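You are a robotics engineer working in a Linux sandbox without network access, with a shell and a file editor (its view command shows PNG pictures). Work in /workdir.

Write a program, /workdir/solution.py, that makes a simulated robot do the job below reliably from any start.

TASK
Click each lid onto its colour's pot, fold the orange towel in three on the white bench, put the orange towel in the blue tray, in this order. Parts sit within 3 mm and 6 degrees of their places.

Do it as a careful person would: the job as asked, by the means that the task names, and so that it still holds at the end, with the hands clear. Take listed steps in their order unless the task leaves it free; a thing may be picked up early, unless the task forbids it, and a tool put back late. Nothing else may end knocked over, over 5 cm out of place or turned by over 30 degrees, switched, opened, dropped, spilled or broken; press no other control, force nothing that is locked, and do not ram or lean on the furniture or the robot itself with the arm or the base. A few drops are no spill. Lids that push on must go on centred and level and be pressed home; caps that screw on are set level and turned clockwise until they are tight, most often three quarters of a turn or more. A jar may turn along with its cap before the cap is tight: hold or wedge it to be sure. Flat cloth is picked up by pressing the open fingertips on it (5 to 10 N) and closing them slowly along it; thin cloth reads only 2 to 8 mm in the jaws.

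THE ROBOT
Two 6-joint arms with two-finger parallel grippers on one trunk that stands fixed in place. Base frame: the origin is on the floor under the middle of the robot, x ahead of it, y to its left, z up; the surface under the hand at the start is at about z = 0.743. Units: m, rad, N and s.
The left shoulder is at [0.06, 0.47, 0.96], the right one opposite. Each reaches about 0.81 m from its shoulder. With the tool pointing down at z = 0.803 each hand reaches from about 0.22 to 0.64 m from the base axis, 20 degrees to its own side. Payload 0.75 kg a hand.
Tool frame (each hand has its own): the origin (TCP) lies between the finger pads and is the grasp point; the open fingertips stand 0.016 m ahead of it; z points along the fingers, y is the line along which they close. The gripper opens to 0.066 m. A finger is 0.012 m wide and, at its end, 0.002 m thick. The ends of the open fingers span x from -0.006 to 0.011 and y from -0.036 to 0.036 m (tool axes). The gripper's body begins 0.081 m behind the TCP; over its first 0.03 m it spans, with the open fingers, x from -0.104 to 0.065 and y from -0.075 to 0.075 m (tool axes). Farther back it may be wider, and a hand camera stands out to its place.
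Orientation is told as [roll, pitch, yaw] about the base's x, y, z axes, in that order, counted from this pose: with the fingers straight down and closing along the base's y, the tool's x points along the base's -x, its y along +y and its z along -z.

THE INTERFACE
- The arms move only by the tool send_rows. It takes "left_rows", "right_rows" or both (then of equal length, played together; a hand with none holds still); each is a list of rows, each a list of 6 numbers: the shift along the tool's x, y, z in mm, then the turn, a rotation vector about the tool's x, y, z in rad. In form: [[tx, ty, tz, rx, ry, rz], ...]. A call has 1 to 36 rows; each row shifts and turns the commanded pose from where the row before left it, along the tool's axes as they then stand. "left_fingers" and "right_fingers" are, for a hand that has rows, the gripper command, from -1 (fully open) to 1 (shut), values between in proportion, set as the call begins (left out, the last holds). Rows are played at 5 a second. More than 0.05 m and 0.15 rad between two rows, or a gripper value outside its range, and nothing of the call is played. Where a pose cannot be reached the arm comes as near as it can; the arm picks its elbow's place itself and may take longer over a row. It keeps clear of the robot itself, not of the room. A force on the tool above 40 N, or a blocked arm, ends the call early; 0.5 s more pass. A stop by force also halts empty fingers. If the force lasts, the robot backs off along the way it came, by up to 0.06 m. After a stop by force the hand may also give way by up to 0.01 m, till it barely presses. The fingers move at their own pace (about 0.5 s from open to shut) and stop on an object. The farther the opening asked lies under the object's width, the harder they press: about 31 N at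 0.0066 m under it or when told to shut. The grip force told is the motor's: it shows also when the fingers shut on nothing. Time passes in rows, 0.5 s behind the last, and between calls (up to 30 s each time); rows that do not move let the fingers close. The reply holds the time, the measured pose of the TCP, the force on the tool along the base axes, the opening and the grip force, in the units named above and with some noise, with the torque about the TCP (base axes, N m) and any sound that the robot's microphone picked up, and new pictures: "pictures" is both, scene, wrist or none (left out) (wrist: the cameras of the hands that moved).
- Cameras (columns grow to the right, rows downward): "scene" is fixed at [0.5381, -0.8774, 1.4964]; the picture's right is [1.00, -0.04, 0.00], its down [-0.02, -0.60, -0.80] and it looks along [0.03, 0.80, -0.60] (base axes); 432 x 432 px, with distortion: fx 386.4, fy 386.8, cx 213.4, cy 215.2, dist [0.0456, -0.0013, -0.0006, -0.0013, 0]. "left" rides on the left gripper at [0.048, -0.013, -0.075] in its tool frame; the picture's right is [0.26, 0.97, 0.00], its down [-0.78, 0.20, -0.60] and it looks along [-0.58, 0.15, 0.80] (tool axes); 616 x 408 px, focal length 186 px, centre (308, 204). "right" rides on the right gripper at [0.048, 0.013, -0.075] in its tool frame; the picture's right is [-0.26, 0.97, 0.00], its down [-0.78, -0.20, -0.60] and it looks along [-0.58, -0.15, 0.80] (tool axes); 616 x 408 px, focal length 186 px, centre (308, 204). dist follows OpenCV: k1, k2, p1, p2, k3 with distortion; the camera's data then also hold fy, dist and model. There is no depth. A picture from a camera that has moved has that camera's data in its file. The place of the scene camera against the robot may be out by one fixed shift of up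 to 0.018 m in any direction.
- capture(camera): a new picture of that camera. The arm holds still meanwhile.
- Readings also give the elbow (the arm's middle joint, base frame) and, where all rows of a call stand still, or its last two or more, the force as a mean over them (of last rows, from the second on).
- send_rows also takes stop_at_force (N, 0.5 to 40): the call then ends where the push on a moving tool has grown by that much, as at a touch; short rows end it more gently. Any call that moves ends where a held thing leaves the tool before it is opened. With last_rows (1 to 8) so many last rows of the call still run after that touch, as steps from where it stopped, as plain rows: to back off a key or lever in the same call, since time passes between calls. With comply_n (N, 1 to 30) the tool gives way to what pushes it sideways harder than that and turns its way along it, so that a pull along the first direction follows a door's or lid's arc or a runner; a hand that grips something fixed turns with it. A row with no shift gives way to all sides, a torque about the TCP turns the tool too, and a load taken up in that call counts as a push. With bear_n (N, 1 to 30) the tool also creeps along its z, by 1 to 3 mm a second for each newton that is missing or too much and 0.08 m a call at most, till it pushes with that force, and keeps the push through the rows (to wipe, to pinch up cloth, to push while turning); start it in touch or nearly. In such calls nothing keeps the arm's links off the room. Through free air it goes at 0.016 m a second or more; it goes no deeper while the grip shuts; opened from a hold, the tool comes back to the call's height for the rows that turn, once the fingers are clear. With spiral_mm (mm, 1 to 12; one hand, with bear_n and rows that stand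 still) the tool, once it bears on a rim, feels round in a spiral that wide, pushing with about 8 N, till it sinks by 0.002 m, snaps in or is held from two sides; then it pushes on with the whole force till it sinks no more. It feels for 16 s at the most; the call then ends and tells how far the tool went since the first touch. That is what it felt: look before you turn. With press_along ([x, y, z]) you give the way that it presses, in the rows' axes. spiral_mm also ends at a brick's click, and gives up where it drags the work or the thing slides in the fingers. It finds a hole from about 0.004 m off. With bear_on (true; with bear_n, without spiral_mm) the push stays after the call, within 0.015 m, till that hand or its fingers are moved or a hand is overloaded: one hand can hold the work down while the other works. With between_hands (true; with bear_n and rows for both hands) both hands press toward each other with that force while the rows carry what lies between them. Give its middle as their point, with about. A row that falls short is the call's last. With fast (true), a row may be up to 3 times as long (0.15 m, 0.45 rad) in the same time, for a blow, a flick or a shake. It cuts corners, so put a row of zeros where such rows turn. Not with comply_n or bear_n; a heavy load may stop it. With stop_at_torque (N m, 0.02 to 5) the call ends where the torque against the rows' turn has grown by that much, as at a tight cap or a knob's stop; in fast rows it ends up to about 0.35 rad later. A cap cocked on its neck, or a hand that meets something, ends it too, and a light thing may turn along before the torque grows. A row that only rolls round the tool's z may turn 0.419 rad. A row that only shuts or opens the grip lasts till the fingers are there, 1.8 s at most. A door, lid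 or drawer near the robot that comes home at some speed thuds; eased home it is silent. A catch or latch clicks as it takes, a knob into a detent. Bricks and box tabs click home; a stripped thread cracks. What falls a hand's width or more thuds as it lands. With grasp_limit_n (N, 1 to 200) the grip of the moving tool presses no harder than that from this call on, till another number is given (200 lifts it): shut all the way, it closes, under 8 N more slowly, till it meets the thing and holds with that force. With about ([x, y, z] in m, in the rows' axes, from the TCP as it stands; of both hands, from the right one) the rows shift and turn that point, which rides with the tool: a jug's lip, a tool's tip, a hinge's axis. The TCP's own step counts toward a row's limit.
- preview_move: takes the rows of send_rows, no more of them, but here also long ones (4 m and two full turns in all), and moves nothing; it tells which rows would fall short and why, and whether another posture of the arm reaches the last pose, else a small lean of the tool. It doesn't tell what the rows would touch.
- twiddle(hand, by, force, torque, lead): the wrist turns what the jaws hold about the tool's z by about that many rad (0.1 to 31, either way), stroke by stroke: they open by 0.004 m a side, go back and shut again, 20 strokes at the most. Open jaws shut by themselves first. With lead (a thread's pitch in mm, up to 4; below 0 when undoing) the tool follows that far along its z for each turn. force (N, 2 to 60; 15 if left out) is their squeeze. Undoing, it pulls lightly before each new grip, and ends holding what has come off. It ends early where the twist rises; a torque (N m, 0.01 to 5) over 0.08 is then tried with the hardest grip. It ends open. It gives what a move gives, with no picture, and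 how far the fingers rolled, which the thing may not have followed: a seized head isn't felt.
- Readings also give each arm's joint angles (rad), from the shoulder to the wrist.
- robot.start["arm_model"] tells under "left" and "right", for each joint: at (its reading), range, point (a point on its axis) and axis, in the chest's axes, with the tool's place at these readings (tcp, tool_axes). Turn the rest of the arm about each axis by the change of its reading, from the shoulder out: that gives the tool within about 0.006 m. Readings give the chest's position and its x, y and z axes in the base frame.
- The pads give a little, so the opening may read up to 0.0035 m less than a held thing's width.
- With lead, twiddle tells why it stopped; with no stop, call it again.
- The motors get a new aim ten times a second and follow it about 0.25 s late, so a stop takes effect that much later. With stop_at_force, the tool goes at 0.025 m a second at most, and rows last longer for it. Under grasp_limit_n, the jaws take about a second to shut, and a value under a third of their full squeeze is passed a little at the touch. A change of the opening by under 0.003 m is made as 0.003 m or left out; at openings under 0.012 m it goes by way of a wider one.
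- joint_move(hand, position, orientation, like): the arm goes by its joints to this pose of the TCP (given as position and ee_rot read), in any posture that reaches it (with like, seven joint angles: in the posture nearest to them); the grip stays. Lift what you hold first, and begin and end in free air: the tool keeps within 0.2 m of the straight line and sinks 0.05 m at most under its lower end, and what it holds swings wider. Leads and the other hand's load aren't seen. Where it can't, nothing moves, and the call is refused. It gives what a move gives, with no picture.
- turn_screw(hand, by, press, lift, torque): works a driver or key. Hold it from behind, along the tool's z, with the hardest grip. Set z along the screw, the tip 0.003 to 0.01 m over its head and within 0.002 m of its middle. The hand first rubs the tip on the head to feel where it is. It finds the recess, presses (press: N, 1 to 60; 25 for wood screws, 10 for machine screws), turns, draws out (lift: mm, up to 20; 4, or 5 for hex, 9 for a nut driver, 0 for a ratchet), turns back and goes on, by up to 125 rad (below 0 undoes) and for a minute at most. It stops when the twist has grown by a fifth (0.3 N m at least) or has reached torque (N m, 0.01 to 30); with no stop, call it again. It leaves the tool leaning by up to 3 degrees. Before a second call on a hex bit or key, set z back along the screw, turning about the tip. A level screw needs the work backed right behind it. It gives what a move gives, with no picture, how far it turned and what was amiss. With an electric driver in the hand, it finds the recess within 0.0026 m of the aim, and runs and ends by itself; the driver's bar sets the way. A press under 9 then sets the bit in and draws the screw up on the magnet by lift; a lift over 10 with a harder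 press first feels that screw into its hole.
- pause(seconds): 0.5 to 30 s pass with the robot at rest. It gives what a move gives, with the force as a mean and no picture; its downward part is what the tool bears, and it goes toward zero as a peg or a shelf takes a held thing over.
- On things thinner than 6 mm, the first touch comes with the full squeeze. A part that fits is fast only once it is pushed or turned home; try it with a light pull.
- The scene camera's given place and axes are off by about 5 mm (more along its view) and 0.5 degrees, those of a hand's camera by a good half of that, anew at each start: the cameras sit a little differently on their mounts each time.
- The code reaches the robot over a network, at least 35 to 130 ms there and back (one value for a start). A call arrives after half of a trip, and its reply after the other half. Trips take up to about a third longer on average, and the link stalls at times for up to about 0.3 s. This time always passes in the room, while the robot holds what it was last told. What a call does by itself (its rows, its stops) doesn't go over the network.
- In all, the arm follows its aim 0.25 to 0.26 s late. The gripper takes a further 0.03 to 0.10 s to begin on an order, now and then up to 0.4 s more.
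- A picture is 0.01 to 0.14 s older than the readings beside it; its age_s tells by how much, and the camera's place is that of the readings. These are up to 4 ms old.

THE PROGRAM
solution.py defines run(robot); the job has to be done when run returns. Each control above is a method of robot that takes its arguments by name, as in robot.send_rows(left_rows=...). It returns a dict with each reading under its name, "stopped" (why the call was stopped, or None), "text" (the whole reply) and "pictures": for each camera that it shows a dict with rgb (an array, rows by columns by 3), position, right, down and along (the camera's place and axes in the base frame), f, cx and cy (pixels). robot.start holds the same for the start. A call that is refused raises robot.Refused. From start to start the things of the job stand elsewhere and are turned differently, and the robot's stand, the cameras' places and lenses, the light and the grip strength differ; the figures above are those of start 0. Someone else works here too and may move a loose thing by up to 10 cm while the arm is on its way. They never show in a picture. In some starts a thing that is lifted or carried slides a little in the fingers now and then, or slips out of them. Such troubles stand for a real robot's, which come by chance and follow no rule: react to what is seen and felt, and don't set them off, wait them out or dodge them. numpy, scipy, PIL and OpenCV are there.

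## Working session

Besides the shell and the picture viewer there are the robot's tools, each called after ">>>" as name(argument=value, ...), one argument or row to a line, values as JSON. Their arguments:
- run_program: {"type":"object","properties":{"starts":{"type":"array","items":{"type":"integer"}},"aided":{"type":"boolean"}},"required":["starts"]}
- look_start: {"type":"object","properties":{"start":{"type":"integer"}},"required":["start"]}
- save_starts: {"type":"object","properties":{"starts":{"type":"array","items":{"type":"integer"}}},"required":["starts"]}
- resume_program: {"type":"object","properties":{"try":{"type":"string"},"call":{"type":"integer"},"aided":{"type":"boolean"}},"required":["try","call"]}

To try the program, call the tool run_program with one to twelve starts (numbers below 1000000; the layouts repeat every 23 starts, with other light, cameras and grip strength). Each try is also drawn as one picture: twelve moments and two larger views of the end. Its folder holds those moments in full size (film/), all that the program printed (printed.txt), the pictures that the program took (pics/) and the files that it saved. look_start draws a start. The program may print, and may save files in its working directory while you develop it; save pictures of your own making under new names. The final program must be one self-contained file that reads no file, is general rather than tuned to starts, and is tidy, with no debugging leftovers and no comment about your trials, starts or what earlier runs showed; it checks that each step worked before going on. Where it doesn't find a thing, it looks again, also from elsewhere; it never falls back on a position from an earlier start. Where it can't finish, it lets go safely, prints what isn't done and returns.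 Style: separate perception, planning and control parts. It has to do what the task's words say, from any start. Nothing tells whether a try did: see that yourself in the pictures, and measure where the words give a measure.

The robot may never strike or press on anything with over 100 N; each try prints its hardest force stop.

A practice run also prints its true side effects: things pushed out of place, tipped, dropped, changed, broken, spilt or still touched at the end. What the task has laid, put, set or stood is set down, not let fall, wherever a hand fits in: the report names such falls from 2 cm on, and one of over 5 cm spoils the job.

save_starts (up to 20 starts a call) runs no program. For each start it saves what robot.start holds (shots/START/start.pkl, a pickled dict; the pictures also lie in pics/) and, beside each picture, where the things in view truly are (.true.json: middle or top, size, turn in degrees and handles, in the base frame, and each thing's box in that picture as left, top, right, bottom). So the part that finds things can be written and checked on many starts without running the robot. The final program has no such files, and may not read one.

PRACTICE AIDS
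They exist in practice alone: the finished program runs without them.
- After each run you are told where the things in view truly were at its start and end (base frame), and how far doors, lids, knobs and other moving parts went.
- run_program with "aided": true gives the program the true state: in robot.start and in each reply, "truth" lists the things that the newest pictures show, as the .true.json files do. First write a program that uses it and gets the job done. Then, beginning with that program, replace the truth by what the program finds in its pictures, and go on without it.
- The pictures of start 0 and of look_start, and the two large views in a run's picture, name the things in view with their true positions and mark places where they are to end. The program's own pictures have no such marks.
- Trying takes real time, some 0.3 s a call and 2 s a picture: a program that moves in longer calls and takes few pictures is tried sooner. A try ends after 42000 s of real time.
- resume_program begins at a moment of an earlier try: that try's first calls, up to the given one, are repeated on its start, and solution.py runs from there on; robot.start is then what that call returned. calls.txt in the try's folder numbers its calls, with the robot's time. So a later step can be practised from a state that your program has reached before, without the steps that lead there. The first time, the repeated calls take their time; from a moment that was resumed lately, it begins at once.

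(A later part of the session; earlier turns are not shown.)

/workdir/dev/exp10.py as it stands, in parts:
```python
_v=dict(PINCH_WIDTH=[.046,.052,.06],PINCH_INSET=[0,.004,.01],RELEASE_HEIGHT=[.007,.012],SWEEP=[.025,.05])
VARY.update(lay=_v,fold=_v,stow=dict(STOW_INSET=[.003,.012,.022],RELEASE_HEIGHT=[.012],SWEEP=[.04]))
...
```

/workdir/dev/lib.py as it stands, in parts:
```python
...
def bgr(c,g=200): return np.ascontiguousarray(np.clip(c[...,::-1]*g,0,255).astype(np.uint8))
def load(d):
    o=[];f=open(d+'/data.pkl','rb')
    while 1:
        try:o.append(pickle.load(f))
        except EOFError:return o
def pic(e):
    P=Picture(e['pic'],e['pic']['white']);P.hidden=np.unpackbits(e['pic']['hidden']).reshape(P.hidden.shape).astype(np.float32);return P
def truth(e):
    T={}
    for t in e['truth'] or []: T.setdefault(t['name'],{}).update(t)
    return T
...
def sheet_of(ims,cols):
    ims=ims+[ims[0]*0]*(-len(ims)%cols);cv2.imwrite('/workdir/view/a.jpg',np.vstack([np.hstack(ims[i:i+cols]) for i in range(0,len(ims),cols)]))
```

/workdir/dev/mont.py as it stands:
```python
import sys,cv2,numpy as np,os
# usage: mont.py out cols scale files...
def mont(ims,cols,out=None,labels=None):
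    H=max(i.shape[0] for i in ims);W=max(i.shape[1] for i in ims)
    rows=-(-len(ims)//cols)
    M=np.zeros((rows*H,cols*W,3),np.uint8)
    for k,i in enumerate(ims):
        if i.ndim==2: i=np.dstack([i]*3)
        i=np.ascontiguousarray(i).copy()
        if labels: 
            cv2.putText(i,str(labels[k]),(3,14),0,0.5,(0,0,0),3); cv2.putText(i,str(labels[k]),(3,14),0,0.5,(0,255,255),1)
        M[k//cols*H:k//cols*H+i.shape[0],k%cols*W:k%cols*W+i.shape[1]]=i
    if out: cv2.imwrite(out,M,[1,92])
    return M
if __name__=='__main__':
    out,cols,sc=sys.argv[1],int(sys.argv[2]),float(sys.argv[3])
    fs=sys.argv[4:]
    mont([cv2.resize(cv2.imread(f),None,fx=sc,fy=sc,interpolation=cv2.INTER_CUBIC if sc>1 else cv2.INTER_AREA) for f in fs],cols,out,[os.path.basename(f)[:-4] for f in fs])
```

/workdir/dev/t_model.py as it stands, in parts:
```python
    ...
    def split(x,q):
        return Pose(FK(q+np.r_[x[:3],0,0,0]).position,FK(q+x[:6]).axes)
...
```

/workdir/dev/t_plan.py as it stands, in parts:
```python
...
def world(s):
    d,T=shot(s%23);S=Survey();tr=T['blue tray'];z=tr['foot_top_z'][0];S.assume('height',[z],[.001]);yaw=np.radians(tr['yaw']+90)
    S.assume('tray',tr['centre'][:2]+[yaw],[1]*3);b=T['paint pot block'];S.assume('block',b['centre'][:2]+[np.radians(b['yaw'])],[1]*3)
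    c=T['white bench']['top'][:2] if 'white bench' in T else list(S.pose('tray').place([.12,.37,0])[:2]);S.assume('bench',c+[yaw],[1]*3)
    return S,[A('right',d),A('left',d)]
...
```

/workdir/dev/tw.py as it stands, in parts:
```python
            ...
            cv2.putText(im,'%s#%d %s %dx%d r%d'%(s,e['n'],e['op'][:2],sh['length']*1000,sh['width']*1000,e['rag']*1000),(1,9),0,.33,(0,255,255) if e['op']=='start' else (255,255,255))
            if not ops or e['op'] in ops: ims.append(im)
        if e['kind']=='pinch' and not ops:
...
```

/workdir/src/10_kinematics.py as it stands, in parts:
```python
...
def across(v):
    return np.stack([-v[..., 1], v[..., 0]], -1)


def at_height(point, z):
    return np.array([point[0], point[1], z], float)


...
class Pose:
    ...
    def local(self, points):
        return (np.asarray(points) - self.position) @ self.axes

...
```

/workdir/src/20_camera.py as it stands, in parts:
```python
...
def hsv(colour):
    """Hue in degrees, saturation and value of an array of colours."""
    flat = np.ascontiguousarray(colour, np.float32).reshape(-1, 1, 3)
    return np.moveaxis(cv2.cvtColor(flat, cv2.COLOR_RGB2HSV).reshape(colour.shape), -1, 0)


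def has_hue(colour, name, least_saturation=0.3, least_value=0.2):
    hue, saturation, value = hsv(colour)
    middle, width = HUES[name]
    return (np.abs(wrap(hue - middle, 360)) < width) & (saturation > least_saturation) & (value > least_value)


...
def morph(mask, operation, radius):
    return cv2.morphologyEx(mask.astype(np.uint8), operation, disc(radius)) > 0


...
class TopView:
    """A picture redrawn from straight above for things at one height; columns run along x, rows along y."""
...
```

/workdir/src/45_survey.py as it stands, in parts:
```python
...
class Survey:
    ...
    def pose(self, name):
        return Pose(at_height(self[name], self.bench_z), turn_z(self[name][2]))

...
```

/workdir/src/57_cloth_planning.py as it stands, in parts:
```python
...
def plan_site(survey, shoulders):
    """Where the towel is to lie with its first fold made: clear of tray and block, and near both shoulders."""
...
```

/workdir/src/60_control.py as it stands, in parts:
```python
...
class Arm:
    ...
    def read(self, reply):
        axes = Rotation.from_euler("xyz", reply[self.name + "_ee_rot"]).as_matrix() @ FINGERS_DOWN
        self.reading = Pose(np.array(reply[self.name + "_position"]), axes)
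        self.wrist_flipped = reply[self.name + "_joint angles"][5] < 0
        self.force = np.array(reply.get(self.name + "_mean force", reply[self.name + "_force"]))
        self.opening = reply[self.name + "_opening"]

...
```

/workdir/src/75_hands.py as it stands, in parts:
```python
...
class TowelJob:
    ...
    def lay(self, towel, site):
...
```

```bash
cd /workdir/dev && python tw.py 018 180 10 0 2 4 5 9 10 12 18 && for s in 7 14 2; do echo == $s; grep -E "SEE|LETGO|carry|STOP" ../runs/018_start$s/log.txt | sed "s/PINCH_//g;s/RELEASE_//g;s/'//g" | cut -c1-220 | head -16; done
```

```text
== 7
#192 258s SEE start {} folds 0 203x176 r58 whole True 0.24 top 66 [[-91,-34,7],[-65,56,29],[3,74,2],[80,-102,2]]
#200 281s LETGO [(r, 0.0032, 26, [9.0, 14.0, -3.0])]
#202 284s < carry True
#208 294s SEE shift {WIDTH: 0.06, INSET: 0.004, HEIGHT: 0.012, SWEEP: 0.05, clean: False, held: [4.6]} folds 0 160x197 r67 whole True 0.31 top 55 [[-95,167,2],[-1,133,27],[44,108,2],[32,-115,2]]
#217 325s LETGO [(r, 0.0028, 18, [2.0, 7.0, 4.0]), (l, 0.0021, 17, [0.0, -6.0, 3.0])]
#219 330s < carry True
#226 346s SEE lay {WIDTH: 0.052, INSET: 0.01, HEIGHT: 0.012, SWEEP: 0.025, clean: False, held: [3.2, 2.1]} folds 0 245x288 r13 whole True 0.63 top 25 [[-122,-149,2],[-124,148,2],[108,133,13],[68,-121,25]]
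#233 362s LETGO [(r, 0.0, 14, [1.0, 3.0, -5.0]), (l, 0.0, 12, [0.0, 2.0, -4.0])]
#242 382s SEE lay {WIDTH: 0.046, INSET: 0.0, HEIGHT: 0.007, SWEEP: 0.05, clean: True, held: 0} folds 0 245x287 r11 whole True 0.62 top 25 [[-123,-146,3],[-120,146,3],[108,134,13],[67,-119,25]]
#251 408s LETGO [(r, 0.0021, 7, [1.0, 1.0, 3.0]), (l, 0.0021, 9, [2.0, -1.0, 3.0])]
#253 411s < carry True
#259 422s SEE lay {WIDTH: 0.06, INSET: 0.0, HEIGHT: 0.007, SWEEP: 0.05, clean: True, held: [2.1, 2.1]} folds 1 249x287 r14 whole True 0.65 top 19 [[12,-136,19],[17,127,4],[-128,150,3],[-119,-130,4]]
#267 440s LETGO [(r, 0.0018, 10, [-6.0, -5.0, 2.0]), (l, 0.0021, 10, [-9.0, 7.0, 2.0])]
#269 444s < carry True
#273 452s SEE fold {WIDTH: 0.046, INSET: 0.01, HEIGHT: 0.007, SWEEP: 0.025, held: [1.8, 2.1]} folds 2 129x293 r9 whole True 0.35 top 23 [[-36,-140,20],[-50,128,4],[57,143,17],[29,-126,21]]
#284 487s LETGO [(r, 0.0032, 19, [-8.0, -2.0, 2.0])]
== 14
#165 214s SEE start {} folds 0 169x206 r41 whole True 0.28 top 59 [[-86,46,1],[54,94,1],[81,9,1],[-86,-111,1]]
#174 245s LETGO [(r, 0.0029, 15, [1.0, 4.0, 2.0]), (l, 0.0014, 15, [1.0, -3.0, 3.0])]
#176 248s < carry True
#182 260s SEE lay {WIDTH: 0.046, INSET: 0.01, HEIGHT: 0.012, SWEEP: 0.025, clean: False, held: [2.9, 1.4]} folds 0 250x292 r16 whole True 0.63 top 35 [[-130,-142,8],[-129,147,0],[8,128,28],[66,-121,5]]
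#189 277s LETGO [(r, 0.0017, 21, [3.0, 4.0, -6.0]), (l, 0.0, 19, [-4.0, 4.0, 2.0])]
#197 292s SEE lay {WIDTH: 0.046, INSET: 0.01, HEIGHT: 0.007, SWEEP: 0.05, clean: True, held: 0} folds 0 252x293 r15 whole True 0.63 top 35 [[-123,-128,16],[-131,146,0],[4,129,28],[66,-120,5]]
#206 321s LETGO [(r, 0.002, 9, [2.0, 5.0, 4.0]), (l, 0.002, 10, [1.0, -4.0, 4.0])]
#208 324s < carry True
#212 334s SEE lay {WIDTH: 0.052, INSET: 0.004, HEIGHT: 0.007, SWEEP: 0.05, clean: True, held: [2.0, 2.0]} folds 1 238x294 r15 whole True 0.63 top 18 [[-20,-115,17],[-4,127,2],[-119,148,10],[-113,-135,12]]
#220 352s LETGO [(r, 0.0017, 10, [-6.0, -4.0, 2.0]), (l, 0.002, 12, [-5.0, 4.0, 2.0])]
#222 355s < carry True
#226 364s SEE fold {WIDTH: 0.046, INSET: 0.01, HEIGHT: 0.007, SWEEP: 0.05, held: [1.7, 2.0]} folds 2 116x302 r11 whole True 0.31 top 29 [[-22,-110,24],[-54,128,16],[39,157,10],[53,-114,25]]
#237 394s LETGO [(r, 0.0029, 18, [-7.0, -2.0, 3.0])]
#239 398s < carry True
#243 406s SEE stow {STOW_INSET: 0.022, HEIGHT: 0.012, SWEEP: 0.04, held: [2.9]} folds 2 127x309 r17 whole True 0.36 top 31 [[-40,-114,25],[-38,133,6],[34,161,4],[69,-123,20]]
== 2
#154 209s SEE start {} folds 0 175x208 r55 whole True 0.27 top 63 [[-99,48,1],[38,100,1],[61,33,1],[-71,-114,2]]
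#163 237s LETGO [(r, 0.0025, 9, [1.0, 4.0, 2.0]), (l, 0.0017, 10, [-2.0, -2.0, 4.0])]
#165 241s < carry True
#169 250s SEE lay {WIDTH: 0.06, INSET: 0.0, HEIGHT: 0.007, SWEEP: 0.025, clean: False, held: [2.5, 1.7]} folds 0 238x292 r12 whole True 0.62 top 25 [[-122,-144,8],[-121,146,1],[60,151,5],[56,-108,8]]
#176 271s LETGO [(r, 0.0, 19, [-0.0, -1.0, -6.0]), (l, 0.0022, 19, [1.0, -2.0, -4.0])]
#182 284s SEE lay {WIDTH: 0.052, INSET: 0.01, HEIGHT: 0.007, SWEEP: 0.025, clean: True, held: 0} folds 0 240x289 r12 whole True 0.62 top 25 [[-123,-143,8],[-124,145,-5],[58,151,4],[56,-106,8]]
#189 301s LETGO [(r, 0.0, 20, [2.0, 1.0, -5.0]), (l, 0.0017, 22, [2.0, -2.0, -4.0])]
#195 314s SEE lay {WIDTH: 0.052, INSET: 0.004, HEIGHT: 0.012, SWEEP: 0.05, clean: True, held: 0} folds 0 239x293 r23 whole True 0.61 top 25 [[-123,-148,8],[-106,137,-29],[59,148,4],[55,-109,8]]
#198 325s STOPPED stopped in row 22 (right hand): the arm was blocked (arm near the robots body); the commanded pose is now the measured one
#202 335s SEE lay {WIDTH: 0.06, INSET: 0.0, HEIGHT: 0.012, SWEEP: 0.025, clean: True, held: 0} folds 0 238x293 r23 whole True 0.61 top 25 [[-124,-148,8],[-106,136,-29],[58,147,4],[54,-110,8]]
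#209 357s SEE lay {WIDTH: 0.052, INSET: 0.0, HEIGHT: 0.007, SWEEP: 0.05, clean: True, held: 0} folds 0 239x293 r23 whole True 0.61 top 25 [[-123,-148,8],[-106,136,-29],[58,148,4],[55,-110,8]]
#216 378s SEE lay {WIDTH: 0.046, INSET: 0.004, HEIGHT: 0.007, SWEEP: 0.025, clean: True, held: 0} folds 0 239x294 r23 whole True 0.61 top 24 [[-124,-148,7],[-106,136,-30],[59,147,3],[54,-110,7]]
#219 390s STOPPED stopped in row 22 (right hand): the arm was blocked (arm near the robots body); the commanded pose is now the measured one
#223 399s SEE lay {WIDTH: 0.06, INSET: 0.004, HEIGHT: 0.012, SWEEP: 0.05, clean: True, held: 0} folds 0 239x293 r24 whole True 0.61 top 25 [[-123,-149,8],[-105,136,-29],[59,147,4],[55,-110,8]]
#230 420s SEE lay {WIDTH: 0.06, INSET: 0.004, HEIGHT: 0.007, SWEEP: 0.05, clean: True, held: 0} folds 0 238x293 r23 whole True 0.61 top 25 [[-124,-149,8],[-106,136,-29],[58,147,4],[55,-110,8]]
#237 441s SEE lay {WIDTH: 0.06, INSET: 0.01, HEIGHT: 0.012, SWEEP: 0.05, clean: True, held: 0} folds 0 238x293 r24 whole True 0.61 top 25 [[-124,-148,8],[-106,137,-29],[59,148,4],[55,-110,8]]
```

View /workdir/view/a.jpg

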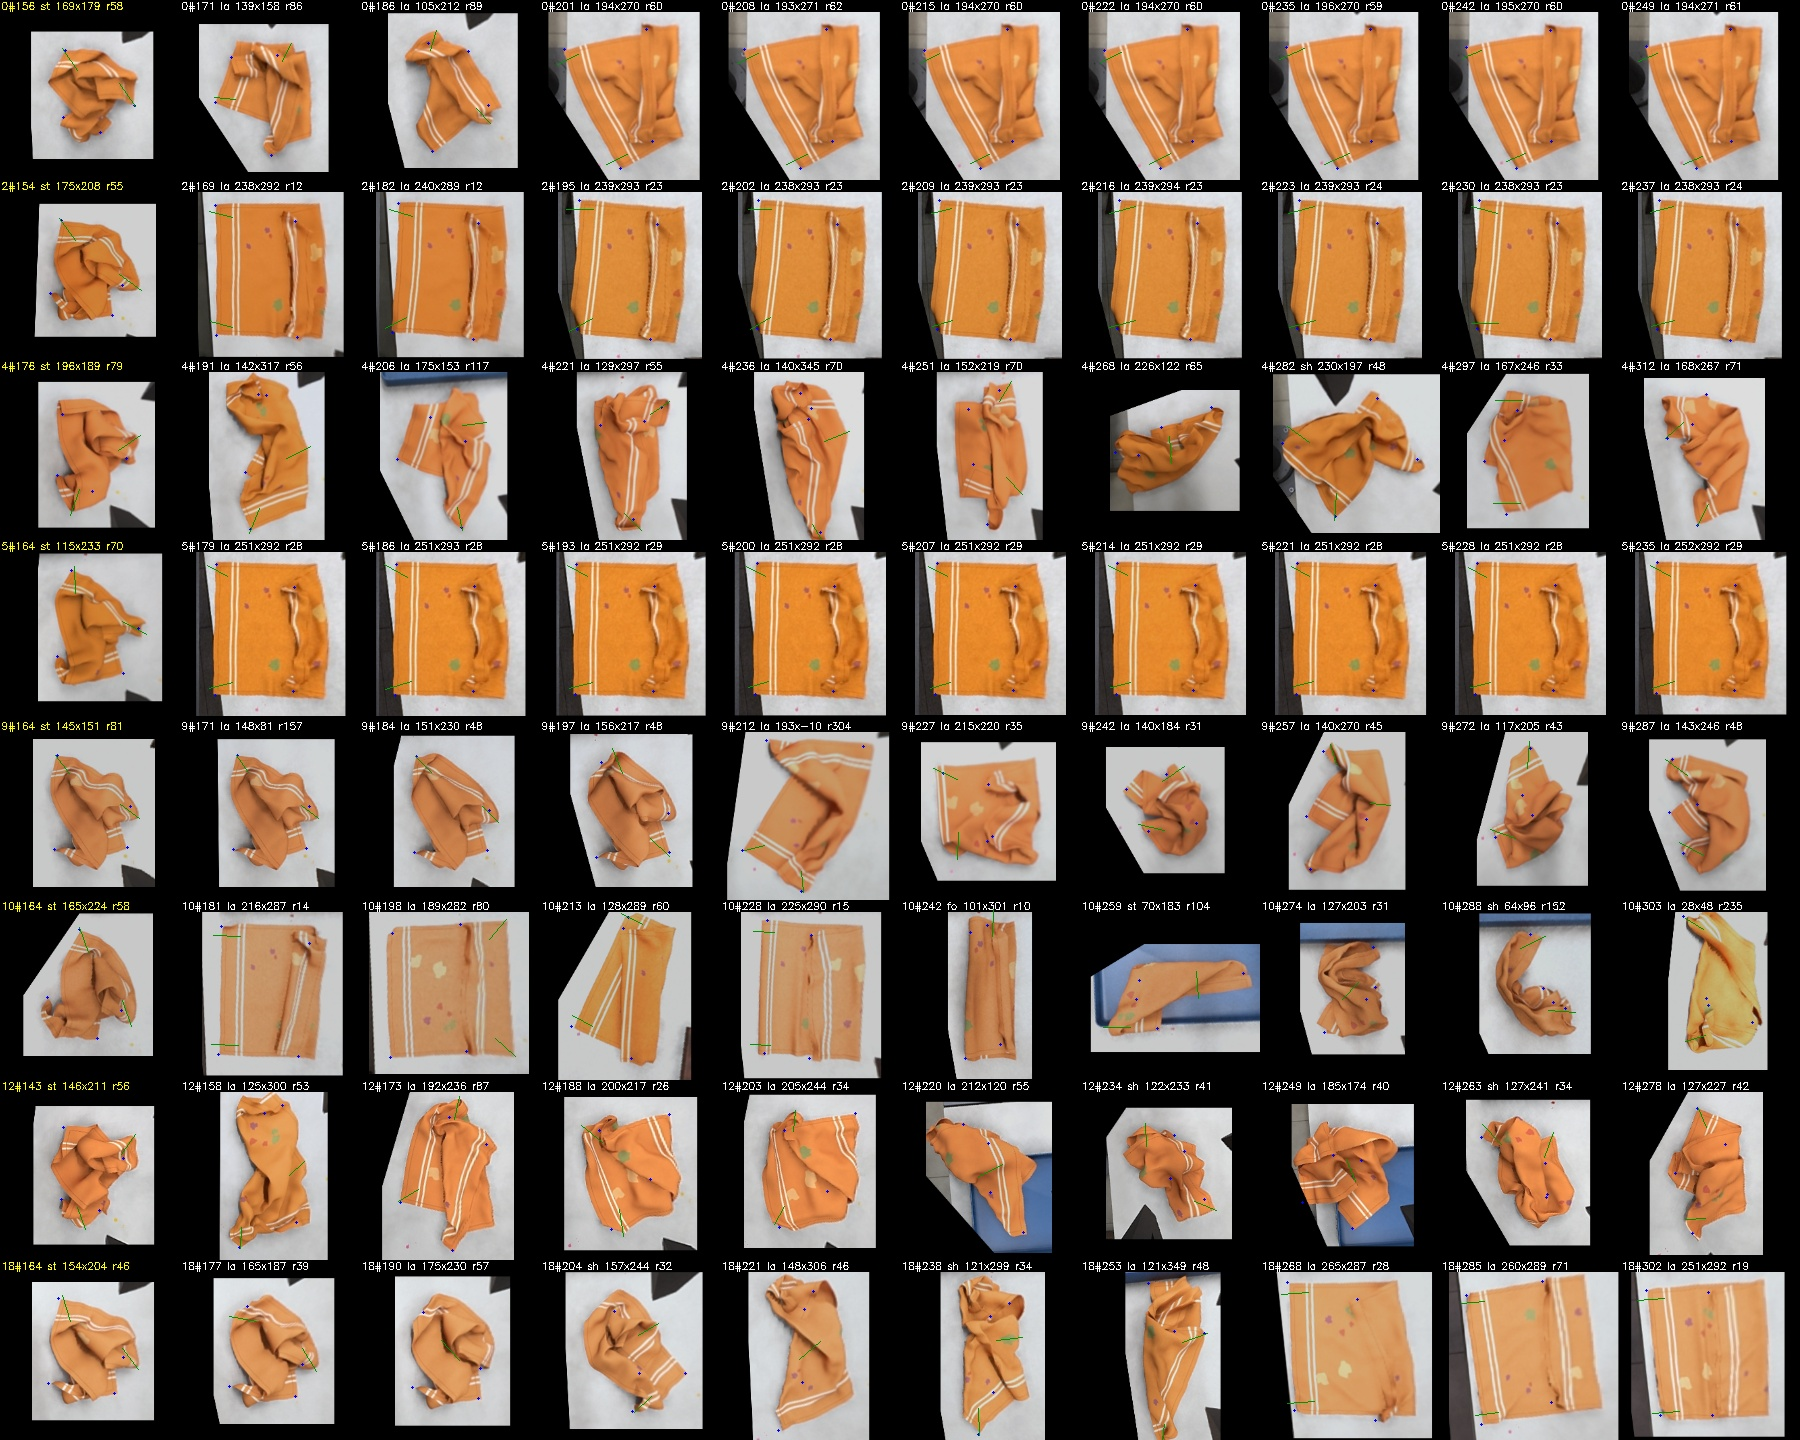

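```bash
cd /workdir/dev
python - <<'E'
from lib import *
import re
for d in sorted(glob.glob('../runs/018_start*')):
    L=open(d+'/log.txt').read().split('\n');out=[];p=None
    for i,l in enumerate(L):
        if 'PINCH False' in l: p=(re.findall(r"'[rl]', ([\d.]+)",L[i-1]),re.findall(r", (\d+)\)",l))
        if 'PINCH True' in l: p=(re.findall(r"'[rl]', ([\d.]+)",l),re.findall(r", (\d+)\)",l))
        m=re.search(r"SEE (lay|fold) .*WIDTH': 0.0(\d+).*INSET': ([\d.]+)",l)
        if m and p and p[0]: out.append('%s%s/%d:%s'%('c' if "'clean': False" not in l else 'h',m[2],float(m[3])*1000,','.join('%.1f'%(float(a)*1000)+('t'+t if t!='0' else '') for a,t in zip(*p))))
    print(d.split('start')[1],' '.join(out))
E
grep -h STOPPED ../runs/018_start{10,12,19,21}/log.txt | cut -c1-150; head -30 ../runs/018_start21/log.txt | cut -c1-150 | grep -v snap | head -12
cat > tw2.py <<'E'
import sys
src=open('tw.py').read().replace("if not ops or e['op'] in ops:","if e['folds']>0 and e['rag']<.035:");exec(src)
E
python tw2.py 018 360 5 x
```

```text
0 h6/4:3.3t24,2.3t6 h46/0:2.6t6,2.3 h46/10:2.0,3.0 c52/10:0.0,2.3
10 h6/10:2.6,4.0t30 c6/10:2.3,2.3 h6/4:3.0,2.6t6 c52/10:2.0,2.6 c46/4:1.3,3.0 h6/0:6.9,20.8t48 h6/0:3.0,2.6t30
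12 h52/0:2.7t42,4.0t36 h46/0:2.5t42,2.5 h52/4:4.4,2.3 h6/10:5.5,2.3t6 h46/10:6.1,1.9t12 h52/0:5.0,2.1t18 h6/4:2.1,4.0t48
14 h46/10:2.9,1.4t18 c46/10:1.7t42,0.0 c52/4:2.0t42,2.0t36 c46/10:1.7,2.0
18 h6/4:2.6t18,0.0t48 h6/0:2.2t18,0.0t48 h52/4:2.9t12,2.2 h6/0:3.5t18,3.2 h6/10:8.6t6,2.2 c6/10:2.2,2.6 c52/10:1.9,2.6
19 h52/4:2.2t24,2.0t30 c52/0:0.7,2.2 c52/0:2.2,1.8 h6/0:2.6,3.3t24 h46/4:3.5,1.8t30 h6/10:3.5,2.6 c52/4:2.6,2.2 h6/10:9.7,2.6
2 h6/0:2.5,1.7t42 c52/10:0.0t12,2.2t6 c52/4:0.0t12,1.7t12
21 h46/10:3.4,3.2t24 h52/10:1.8t6,2.3 c46/4:1.6,2.0 c46/4:0.0t12,1.1 c6/10:0.0,3.4 c52/10:0.0,2.2 c6/10:0.0,2.0t6
4 h6/10:3.0t48,6.3 h6/10:2.2t36,2.0 h52/4:2.7,1.8 h52/10:2.5,1.8 h6/10:2.5t18,2.7 h52/10:2.2,6.3t6 h6/10:2.5,2.0 c6/10:4.0,2.2
5 h6/10:3.0,2.2t36
7 h52/10:3.2,2.1t6 c46/0:0.0,0.0 c6/0:2.1,2.1 c46/10:1.8,2.1
9 h46/4:2.9,0.0t48 h52/10:2.2,0.0t48 h6/10:1.8,1.8t30 h46/0:2.2t24,2.5 h6/4:4.7,3.2 h6/0:2.2t24,2.5 h46/10:2.2t24,2.2t18 h6/0:3.2,2.9
#265 475s STOPPED stopped in row 1 (left hand): the force on the tool passed its limit at 61 N (the readings are from after the stop); the commanded p
#226 407s STOPPED stopped in row 1 (right hand): the force on the tool passed its limit at 40 N (the readings are from after the stop); the commanded 
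#141 182s STOPPED stopped in row 2 (left hand): the force on the tool passed its limit at 40 N (the readings are from after the stop); the commanded p
#221 366s STOPPED stopped in row 3 (left hand): the force on the tool passed its limit at 41 N (the readings are from after the stop); the commanded p
#262 459s STOPPED stopped in row 22 (right hand): the arm was blocked (arm near the robot's body); the commanded pose is now the measured one
#297 536s STOPPED stopped in row 21 (right hand): the arm was blocked (arm near the robot's body); the commanded pose is now the measured one
#182 250s > push_block_back
#186 258s SEE start {} folds 0 137x207 r38 whole True 0.28 top 59 [[-76,68,2],[78,69,2],[81,-20,2],[-79,-105,6]]
#187 260s CHECKPOINT folds0
#193 279s PINCH True [('r', 0.0034, 0), ('l', 0.0032, 24)]
#195 290s LETGO [('r', 0.0022, 11, [2.0, 6.0, 4.0]), ('l', 0.0032, 11, [1.0, -6.0, 4.0])]
#196 292s TEXT left hand out of reach, approached as far as the arm can: row 1 (row 1: the arm can't take that pose from this posture; short by 0.0 m 
#197 294s < carry True
#201 302s SEE lay {'PINCH_WIDTH': 0.046, 'PINCH_INSET': 0.01, 'RELEASE_HEIGHT': 0.007, 'SWEEP': 0.05, 'clean': False, 'held': [3.4, 3.2]} folds 0 217x
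#202 304s CHECKPOINT folds0
#208 324s PINCH True [('r', 0.0018, 6), ('l', 0.0023, 0)]
#210 334s LETGO [('r', 0.0016, 8, [1.0, 1.0, 3.0]), ('l', 0.0023, 6, [3.0, -1.0, 3.0])]
#212 342s < carry True
```

View /workdir/view/a.jpg

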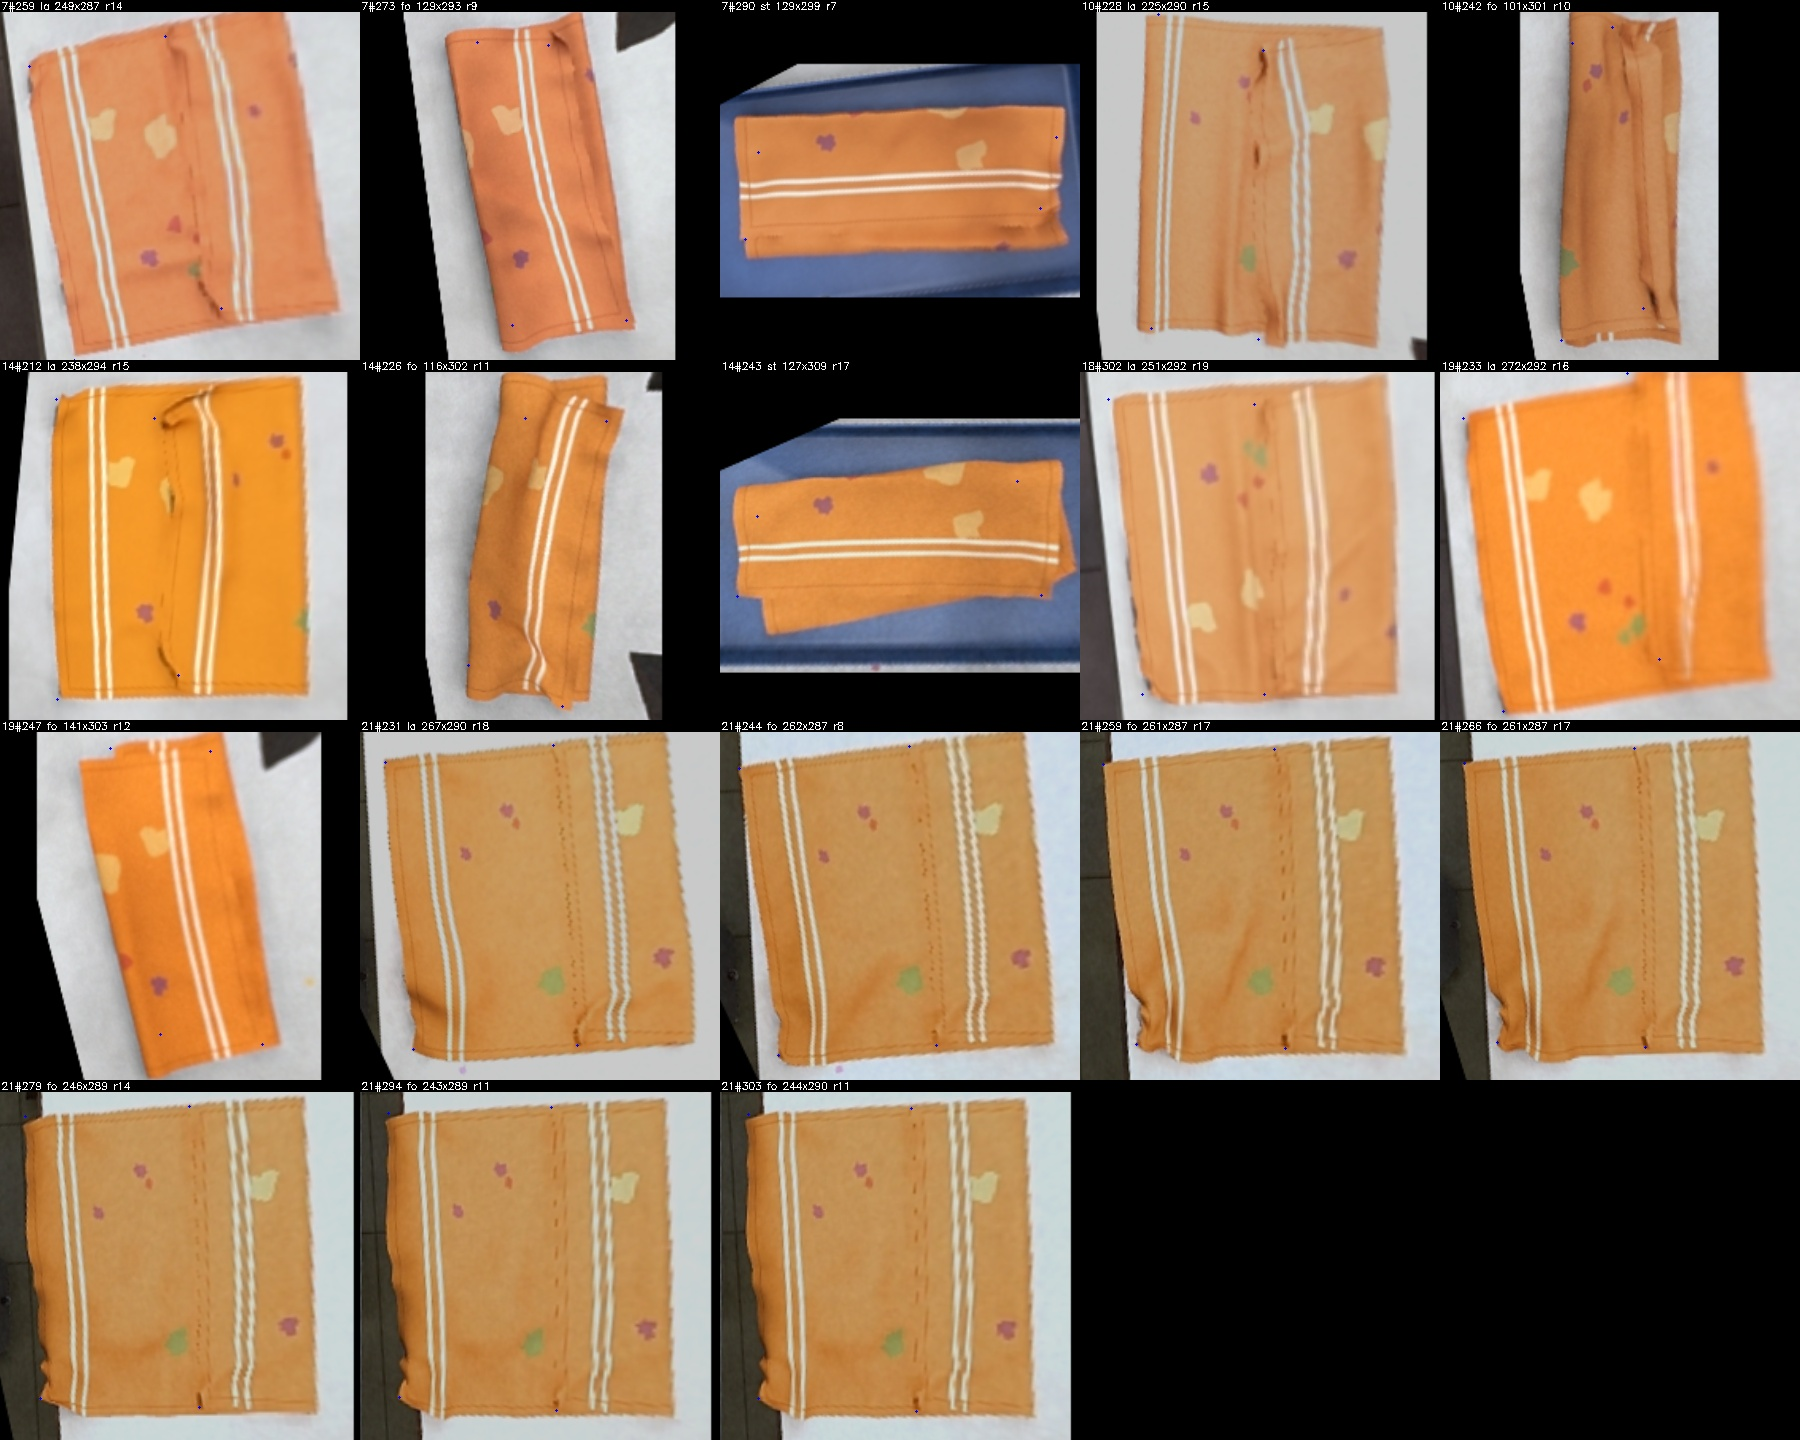

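```bash
cd /workdir/dev && cat > t.py <<'E'
from t_plan import *
for d in sorted(glob.glob('../runs/018_start*')):
    s=int(d.split('start')[1]);S,arms=world(s);site=plan_site(S,[a.kinematics.shoulder for a in arms]);B=S.pose('bench');o=[]
    for e in load(d):
        if e['kind']=='towel' and e['op']=='lay' and e['par']['held'] and e['T']['lies_open']>.56:
            x=np.sort((e['C'][:,:2]-site.centre)@site.along+site.length/2)*1000;y=((e['C'][:,:2]-site.centre)@across(site.along)).mean()*1000
            o.append('%s%d/%d %s y%d L%d'%('hc'[e['par']['clean']],e['par']['PINCH_WIDTH']*1000,e['par']['PINCH_INSET']*1000,x.round().astype(int),y,e['sheet']['length']*1000))
    print(s,'margin %.3f'%(B.local(at_height(site.centre,0))[0]+.35-site.length/2),*o,sep=' | ')
E
python t.py; grep -c . ../runs/018_start21/log.txt; head -14 ../runs/018_start21/log.txt | cut -c1-100 | head -5; python - <<'E'
from lib import *
last=None
for e in load('../runs/018_start21'):
    if e['kind']=='pic' and e['n']<186:
        y=truth(e).get('yellow pot lid');k=y and (y['centre'],y['tilt'])
        if k!=last: print(e['n'],e['cam'],k,end='; ');last=k
E
```

```text
0 | margin 0.030
10 | margin 0.040 | h60/10 [ -9   7 169 200] y-4 L216 | c60/10 [ -3  11 163 166] y2 L189 | c52/10 [ 30  47 130 145] y-6 L225
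12 | margin 0.030
14 | margin 0.030 | h46/10 [-13  -4 133 183] y10 L250 | c52/4 [ 21  22 114 136] y-6 L238
18 | margin 0.030 | h60/10 [-19  -5 146 157] y-19 L265 | c60/10 [-16 -12 147 158] y9 L260 | c52/10 [ -9  -6 108 128] y-12 L251
19 | margin 0.030 | h52/4 [-21   5 110 156] y0 L233 | c52/0 [ -5   8 153 159] y4 L272 | c52/4 [ 26  32 129 144] y4 L238 | h60/10 [ 33  47 109 116] y7 L224
2 | margin 0.030 | h60/0 [-21  -2 159 173] y3 L238
21 | margin 0.030 | h52/10 [ 13  29 139 162] y-13 L249 | c46/4 [-12   0 147 155] y-6 L267
4 | margin 0.030
5 | margin 0.030 | h60/10 [-45  -6 128 159] y-17 L251
7 | margin 0.030 | h52/10 [-27   2 188 205] y-5 L245 | c60/0 [-12  -4 119 140] y12 L249
9 | margin 0.030
52
#31 40s TEXT heard: snap
#65 88s TEXT heard: snap
#96 133s TEXT heard: snap
#124 170s TEXT heard: snap
#182 250s > push_block_back
1 scene ([0.332, 0.079, 0.755], 0); 25 left None; 39 left ([0.332, 0.079, 0.755], 0); 41 left None; 133 left ([0.332, 0.079, 0.755], 0); 135 left None; 151 left ([0.332, 0.079, 0.755], 0); 153 left None; 169 left ([0.332, 0.079, 0.755], 0); 171 left None; 184 scene ([0.332, 0.079, 0.755], 0); 
```

```bash
cd /workdir/dev && sed -n 156,201p ../src/40_things.py; python - <<'E'
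from lib import *
ims=[]
for e in load('../runs/018_start21'):
    if e['kind']=='pic' and e['n'] in(1,39,133,134,184):
        P=pic(e);V=TopView(P,.763,(.27,.02),(.41,.16),.0005);im=bgr(V.colour);h,s,v=hsv(V.colour);print(e['n'],[a[118,124].round(2) for a in(h,s,v)],[a[60,260].round(2) for a in(h,s,v)],P.white)
        m=has_hue(V.colour,'yellow');im[morph(m,cv2.MORPH_GRADIENT,1)]=0;ims.append(im)
sheet_of(ims,5)
E
```

```text
def spot_lid(picture, bench_z, name, block):
    """A rough place of a lid that lies loose on the bench."""
    view = TopView(picture, bench_z + LID_HEIGHT * 0.6)
    mask = morph(has_hue(view.colour, name, 0.25, 0.3) & view.seen, cv2.MORPH_OPEN, 5)
    full = np.pi * (LID_RADIUS / view.cell) ** 2
    best = (0.0, None)
    for region in regions(mask, 0.45 * full):
        places = view.grid[region]
        centre = at_height(places.mean(0), bench_z)
        if len(places) > 2.4 * full or np.ptp(places, axis=0).max() > 0.095 or hides(picture, block, centre + UP * 0.01):
            continue
        around = view.at(view.colour, centre + circle(0.045)[0])
        on_white = np.mean((around.min(-1) > 0.45) & (hsv(around)[1] < 0.22))
        score = on_white * min(len(places) / full, 1) * purity(view.colour[region], name).mean()
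        if on_white > 0.25 and score > best[0]:
            best = (score, centre)
    return best[1]


def hides(picture, block, point):
    """Whether the block with its pots stands between the camera and a point."""
    if block is None:
        return False
    solids = [at_height(BLOCK_HALF, 0) * np.sign(POT_SPOTS[1:])]
    solids += [np.concatenate([circle(LID_RADIUS, 12)[0] + at_height(spot, z) for z in (0.01, 0.065)])
               for spot in POT_SPOTS]
    pixel = tuple(map(float, picture.project(point)))
    return any(cv2.pointPolygonTest(cv2.convexHull(picture.project(block.place(solid)).astype(np.float32)), pixel,
                                    False) >= 0 for solid in solids)


def clutter_under_fingers(picture, tool):
    """The share of the ground round the open fingertips that shows something other than the bench."""
    spots = np.concatenate([tool.place(FINGERTIP + [0, side * 0.041, 0]) + circle(0.009, 8)[0] for side in (1, -1)])
    _, saturation, value = hsv(sample(picture.colour, picture.project(spots)))
    return float(np.mean(picture.sees(spots) & ((saturation > 0.25) | (value < 0.35))))


def fit_lid(picture, name, guess, doubt, spread=LEVEL):
    """The pose of a lid, by the middle of its underside."""
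    detect = step_detector(picture, purity(picture.colour, name), 0.08)
    base = circle(LID_RADIUS, 64)
    return fit_outline(picture, lambda viewpoint: [prism_contour(base, LID_HEIGHT, viewpoint, detect)],
                       guess, spread, search_reaches(picture, guess, doubt), 18)


1 [np.float32(47.43), np.float32(0.81), np.float32(0.88)] [np.float32(24.38), np.float32(0.16), np.float32(0.75)] [252.    222.484 207.534]
39 [np.float32(64.15), np.float32(0.29), np.float32(1.0)] [np.float32(23.86), np.float32(0.04), np.float32(0.99)] [244.    229.719 200.126]
133 [np.float32(65.21), np.float32(0.28), np.float32(1.03)] [np.float32(21.32), np.float32(0.04), np.float32(1.0)] [232.    218.421 190.283]
184 [np.float32(54.82), np.float32(0.57), np.float32(0.98)] [np.float32(27.04), np.float32(0.68), np.float32(0.73)] [252.    222.484 207.534]
```

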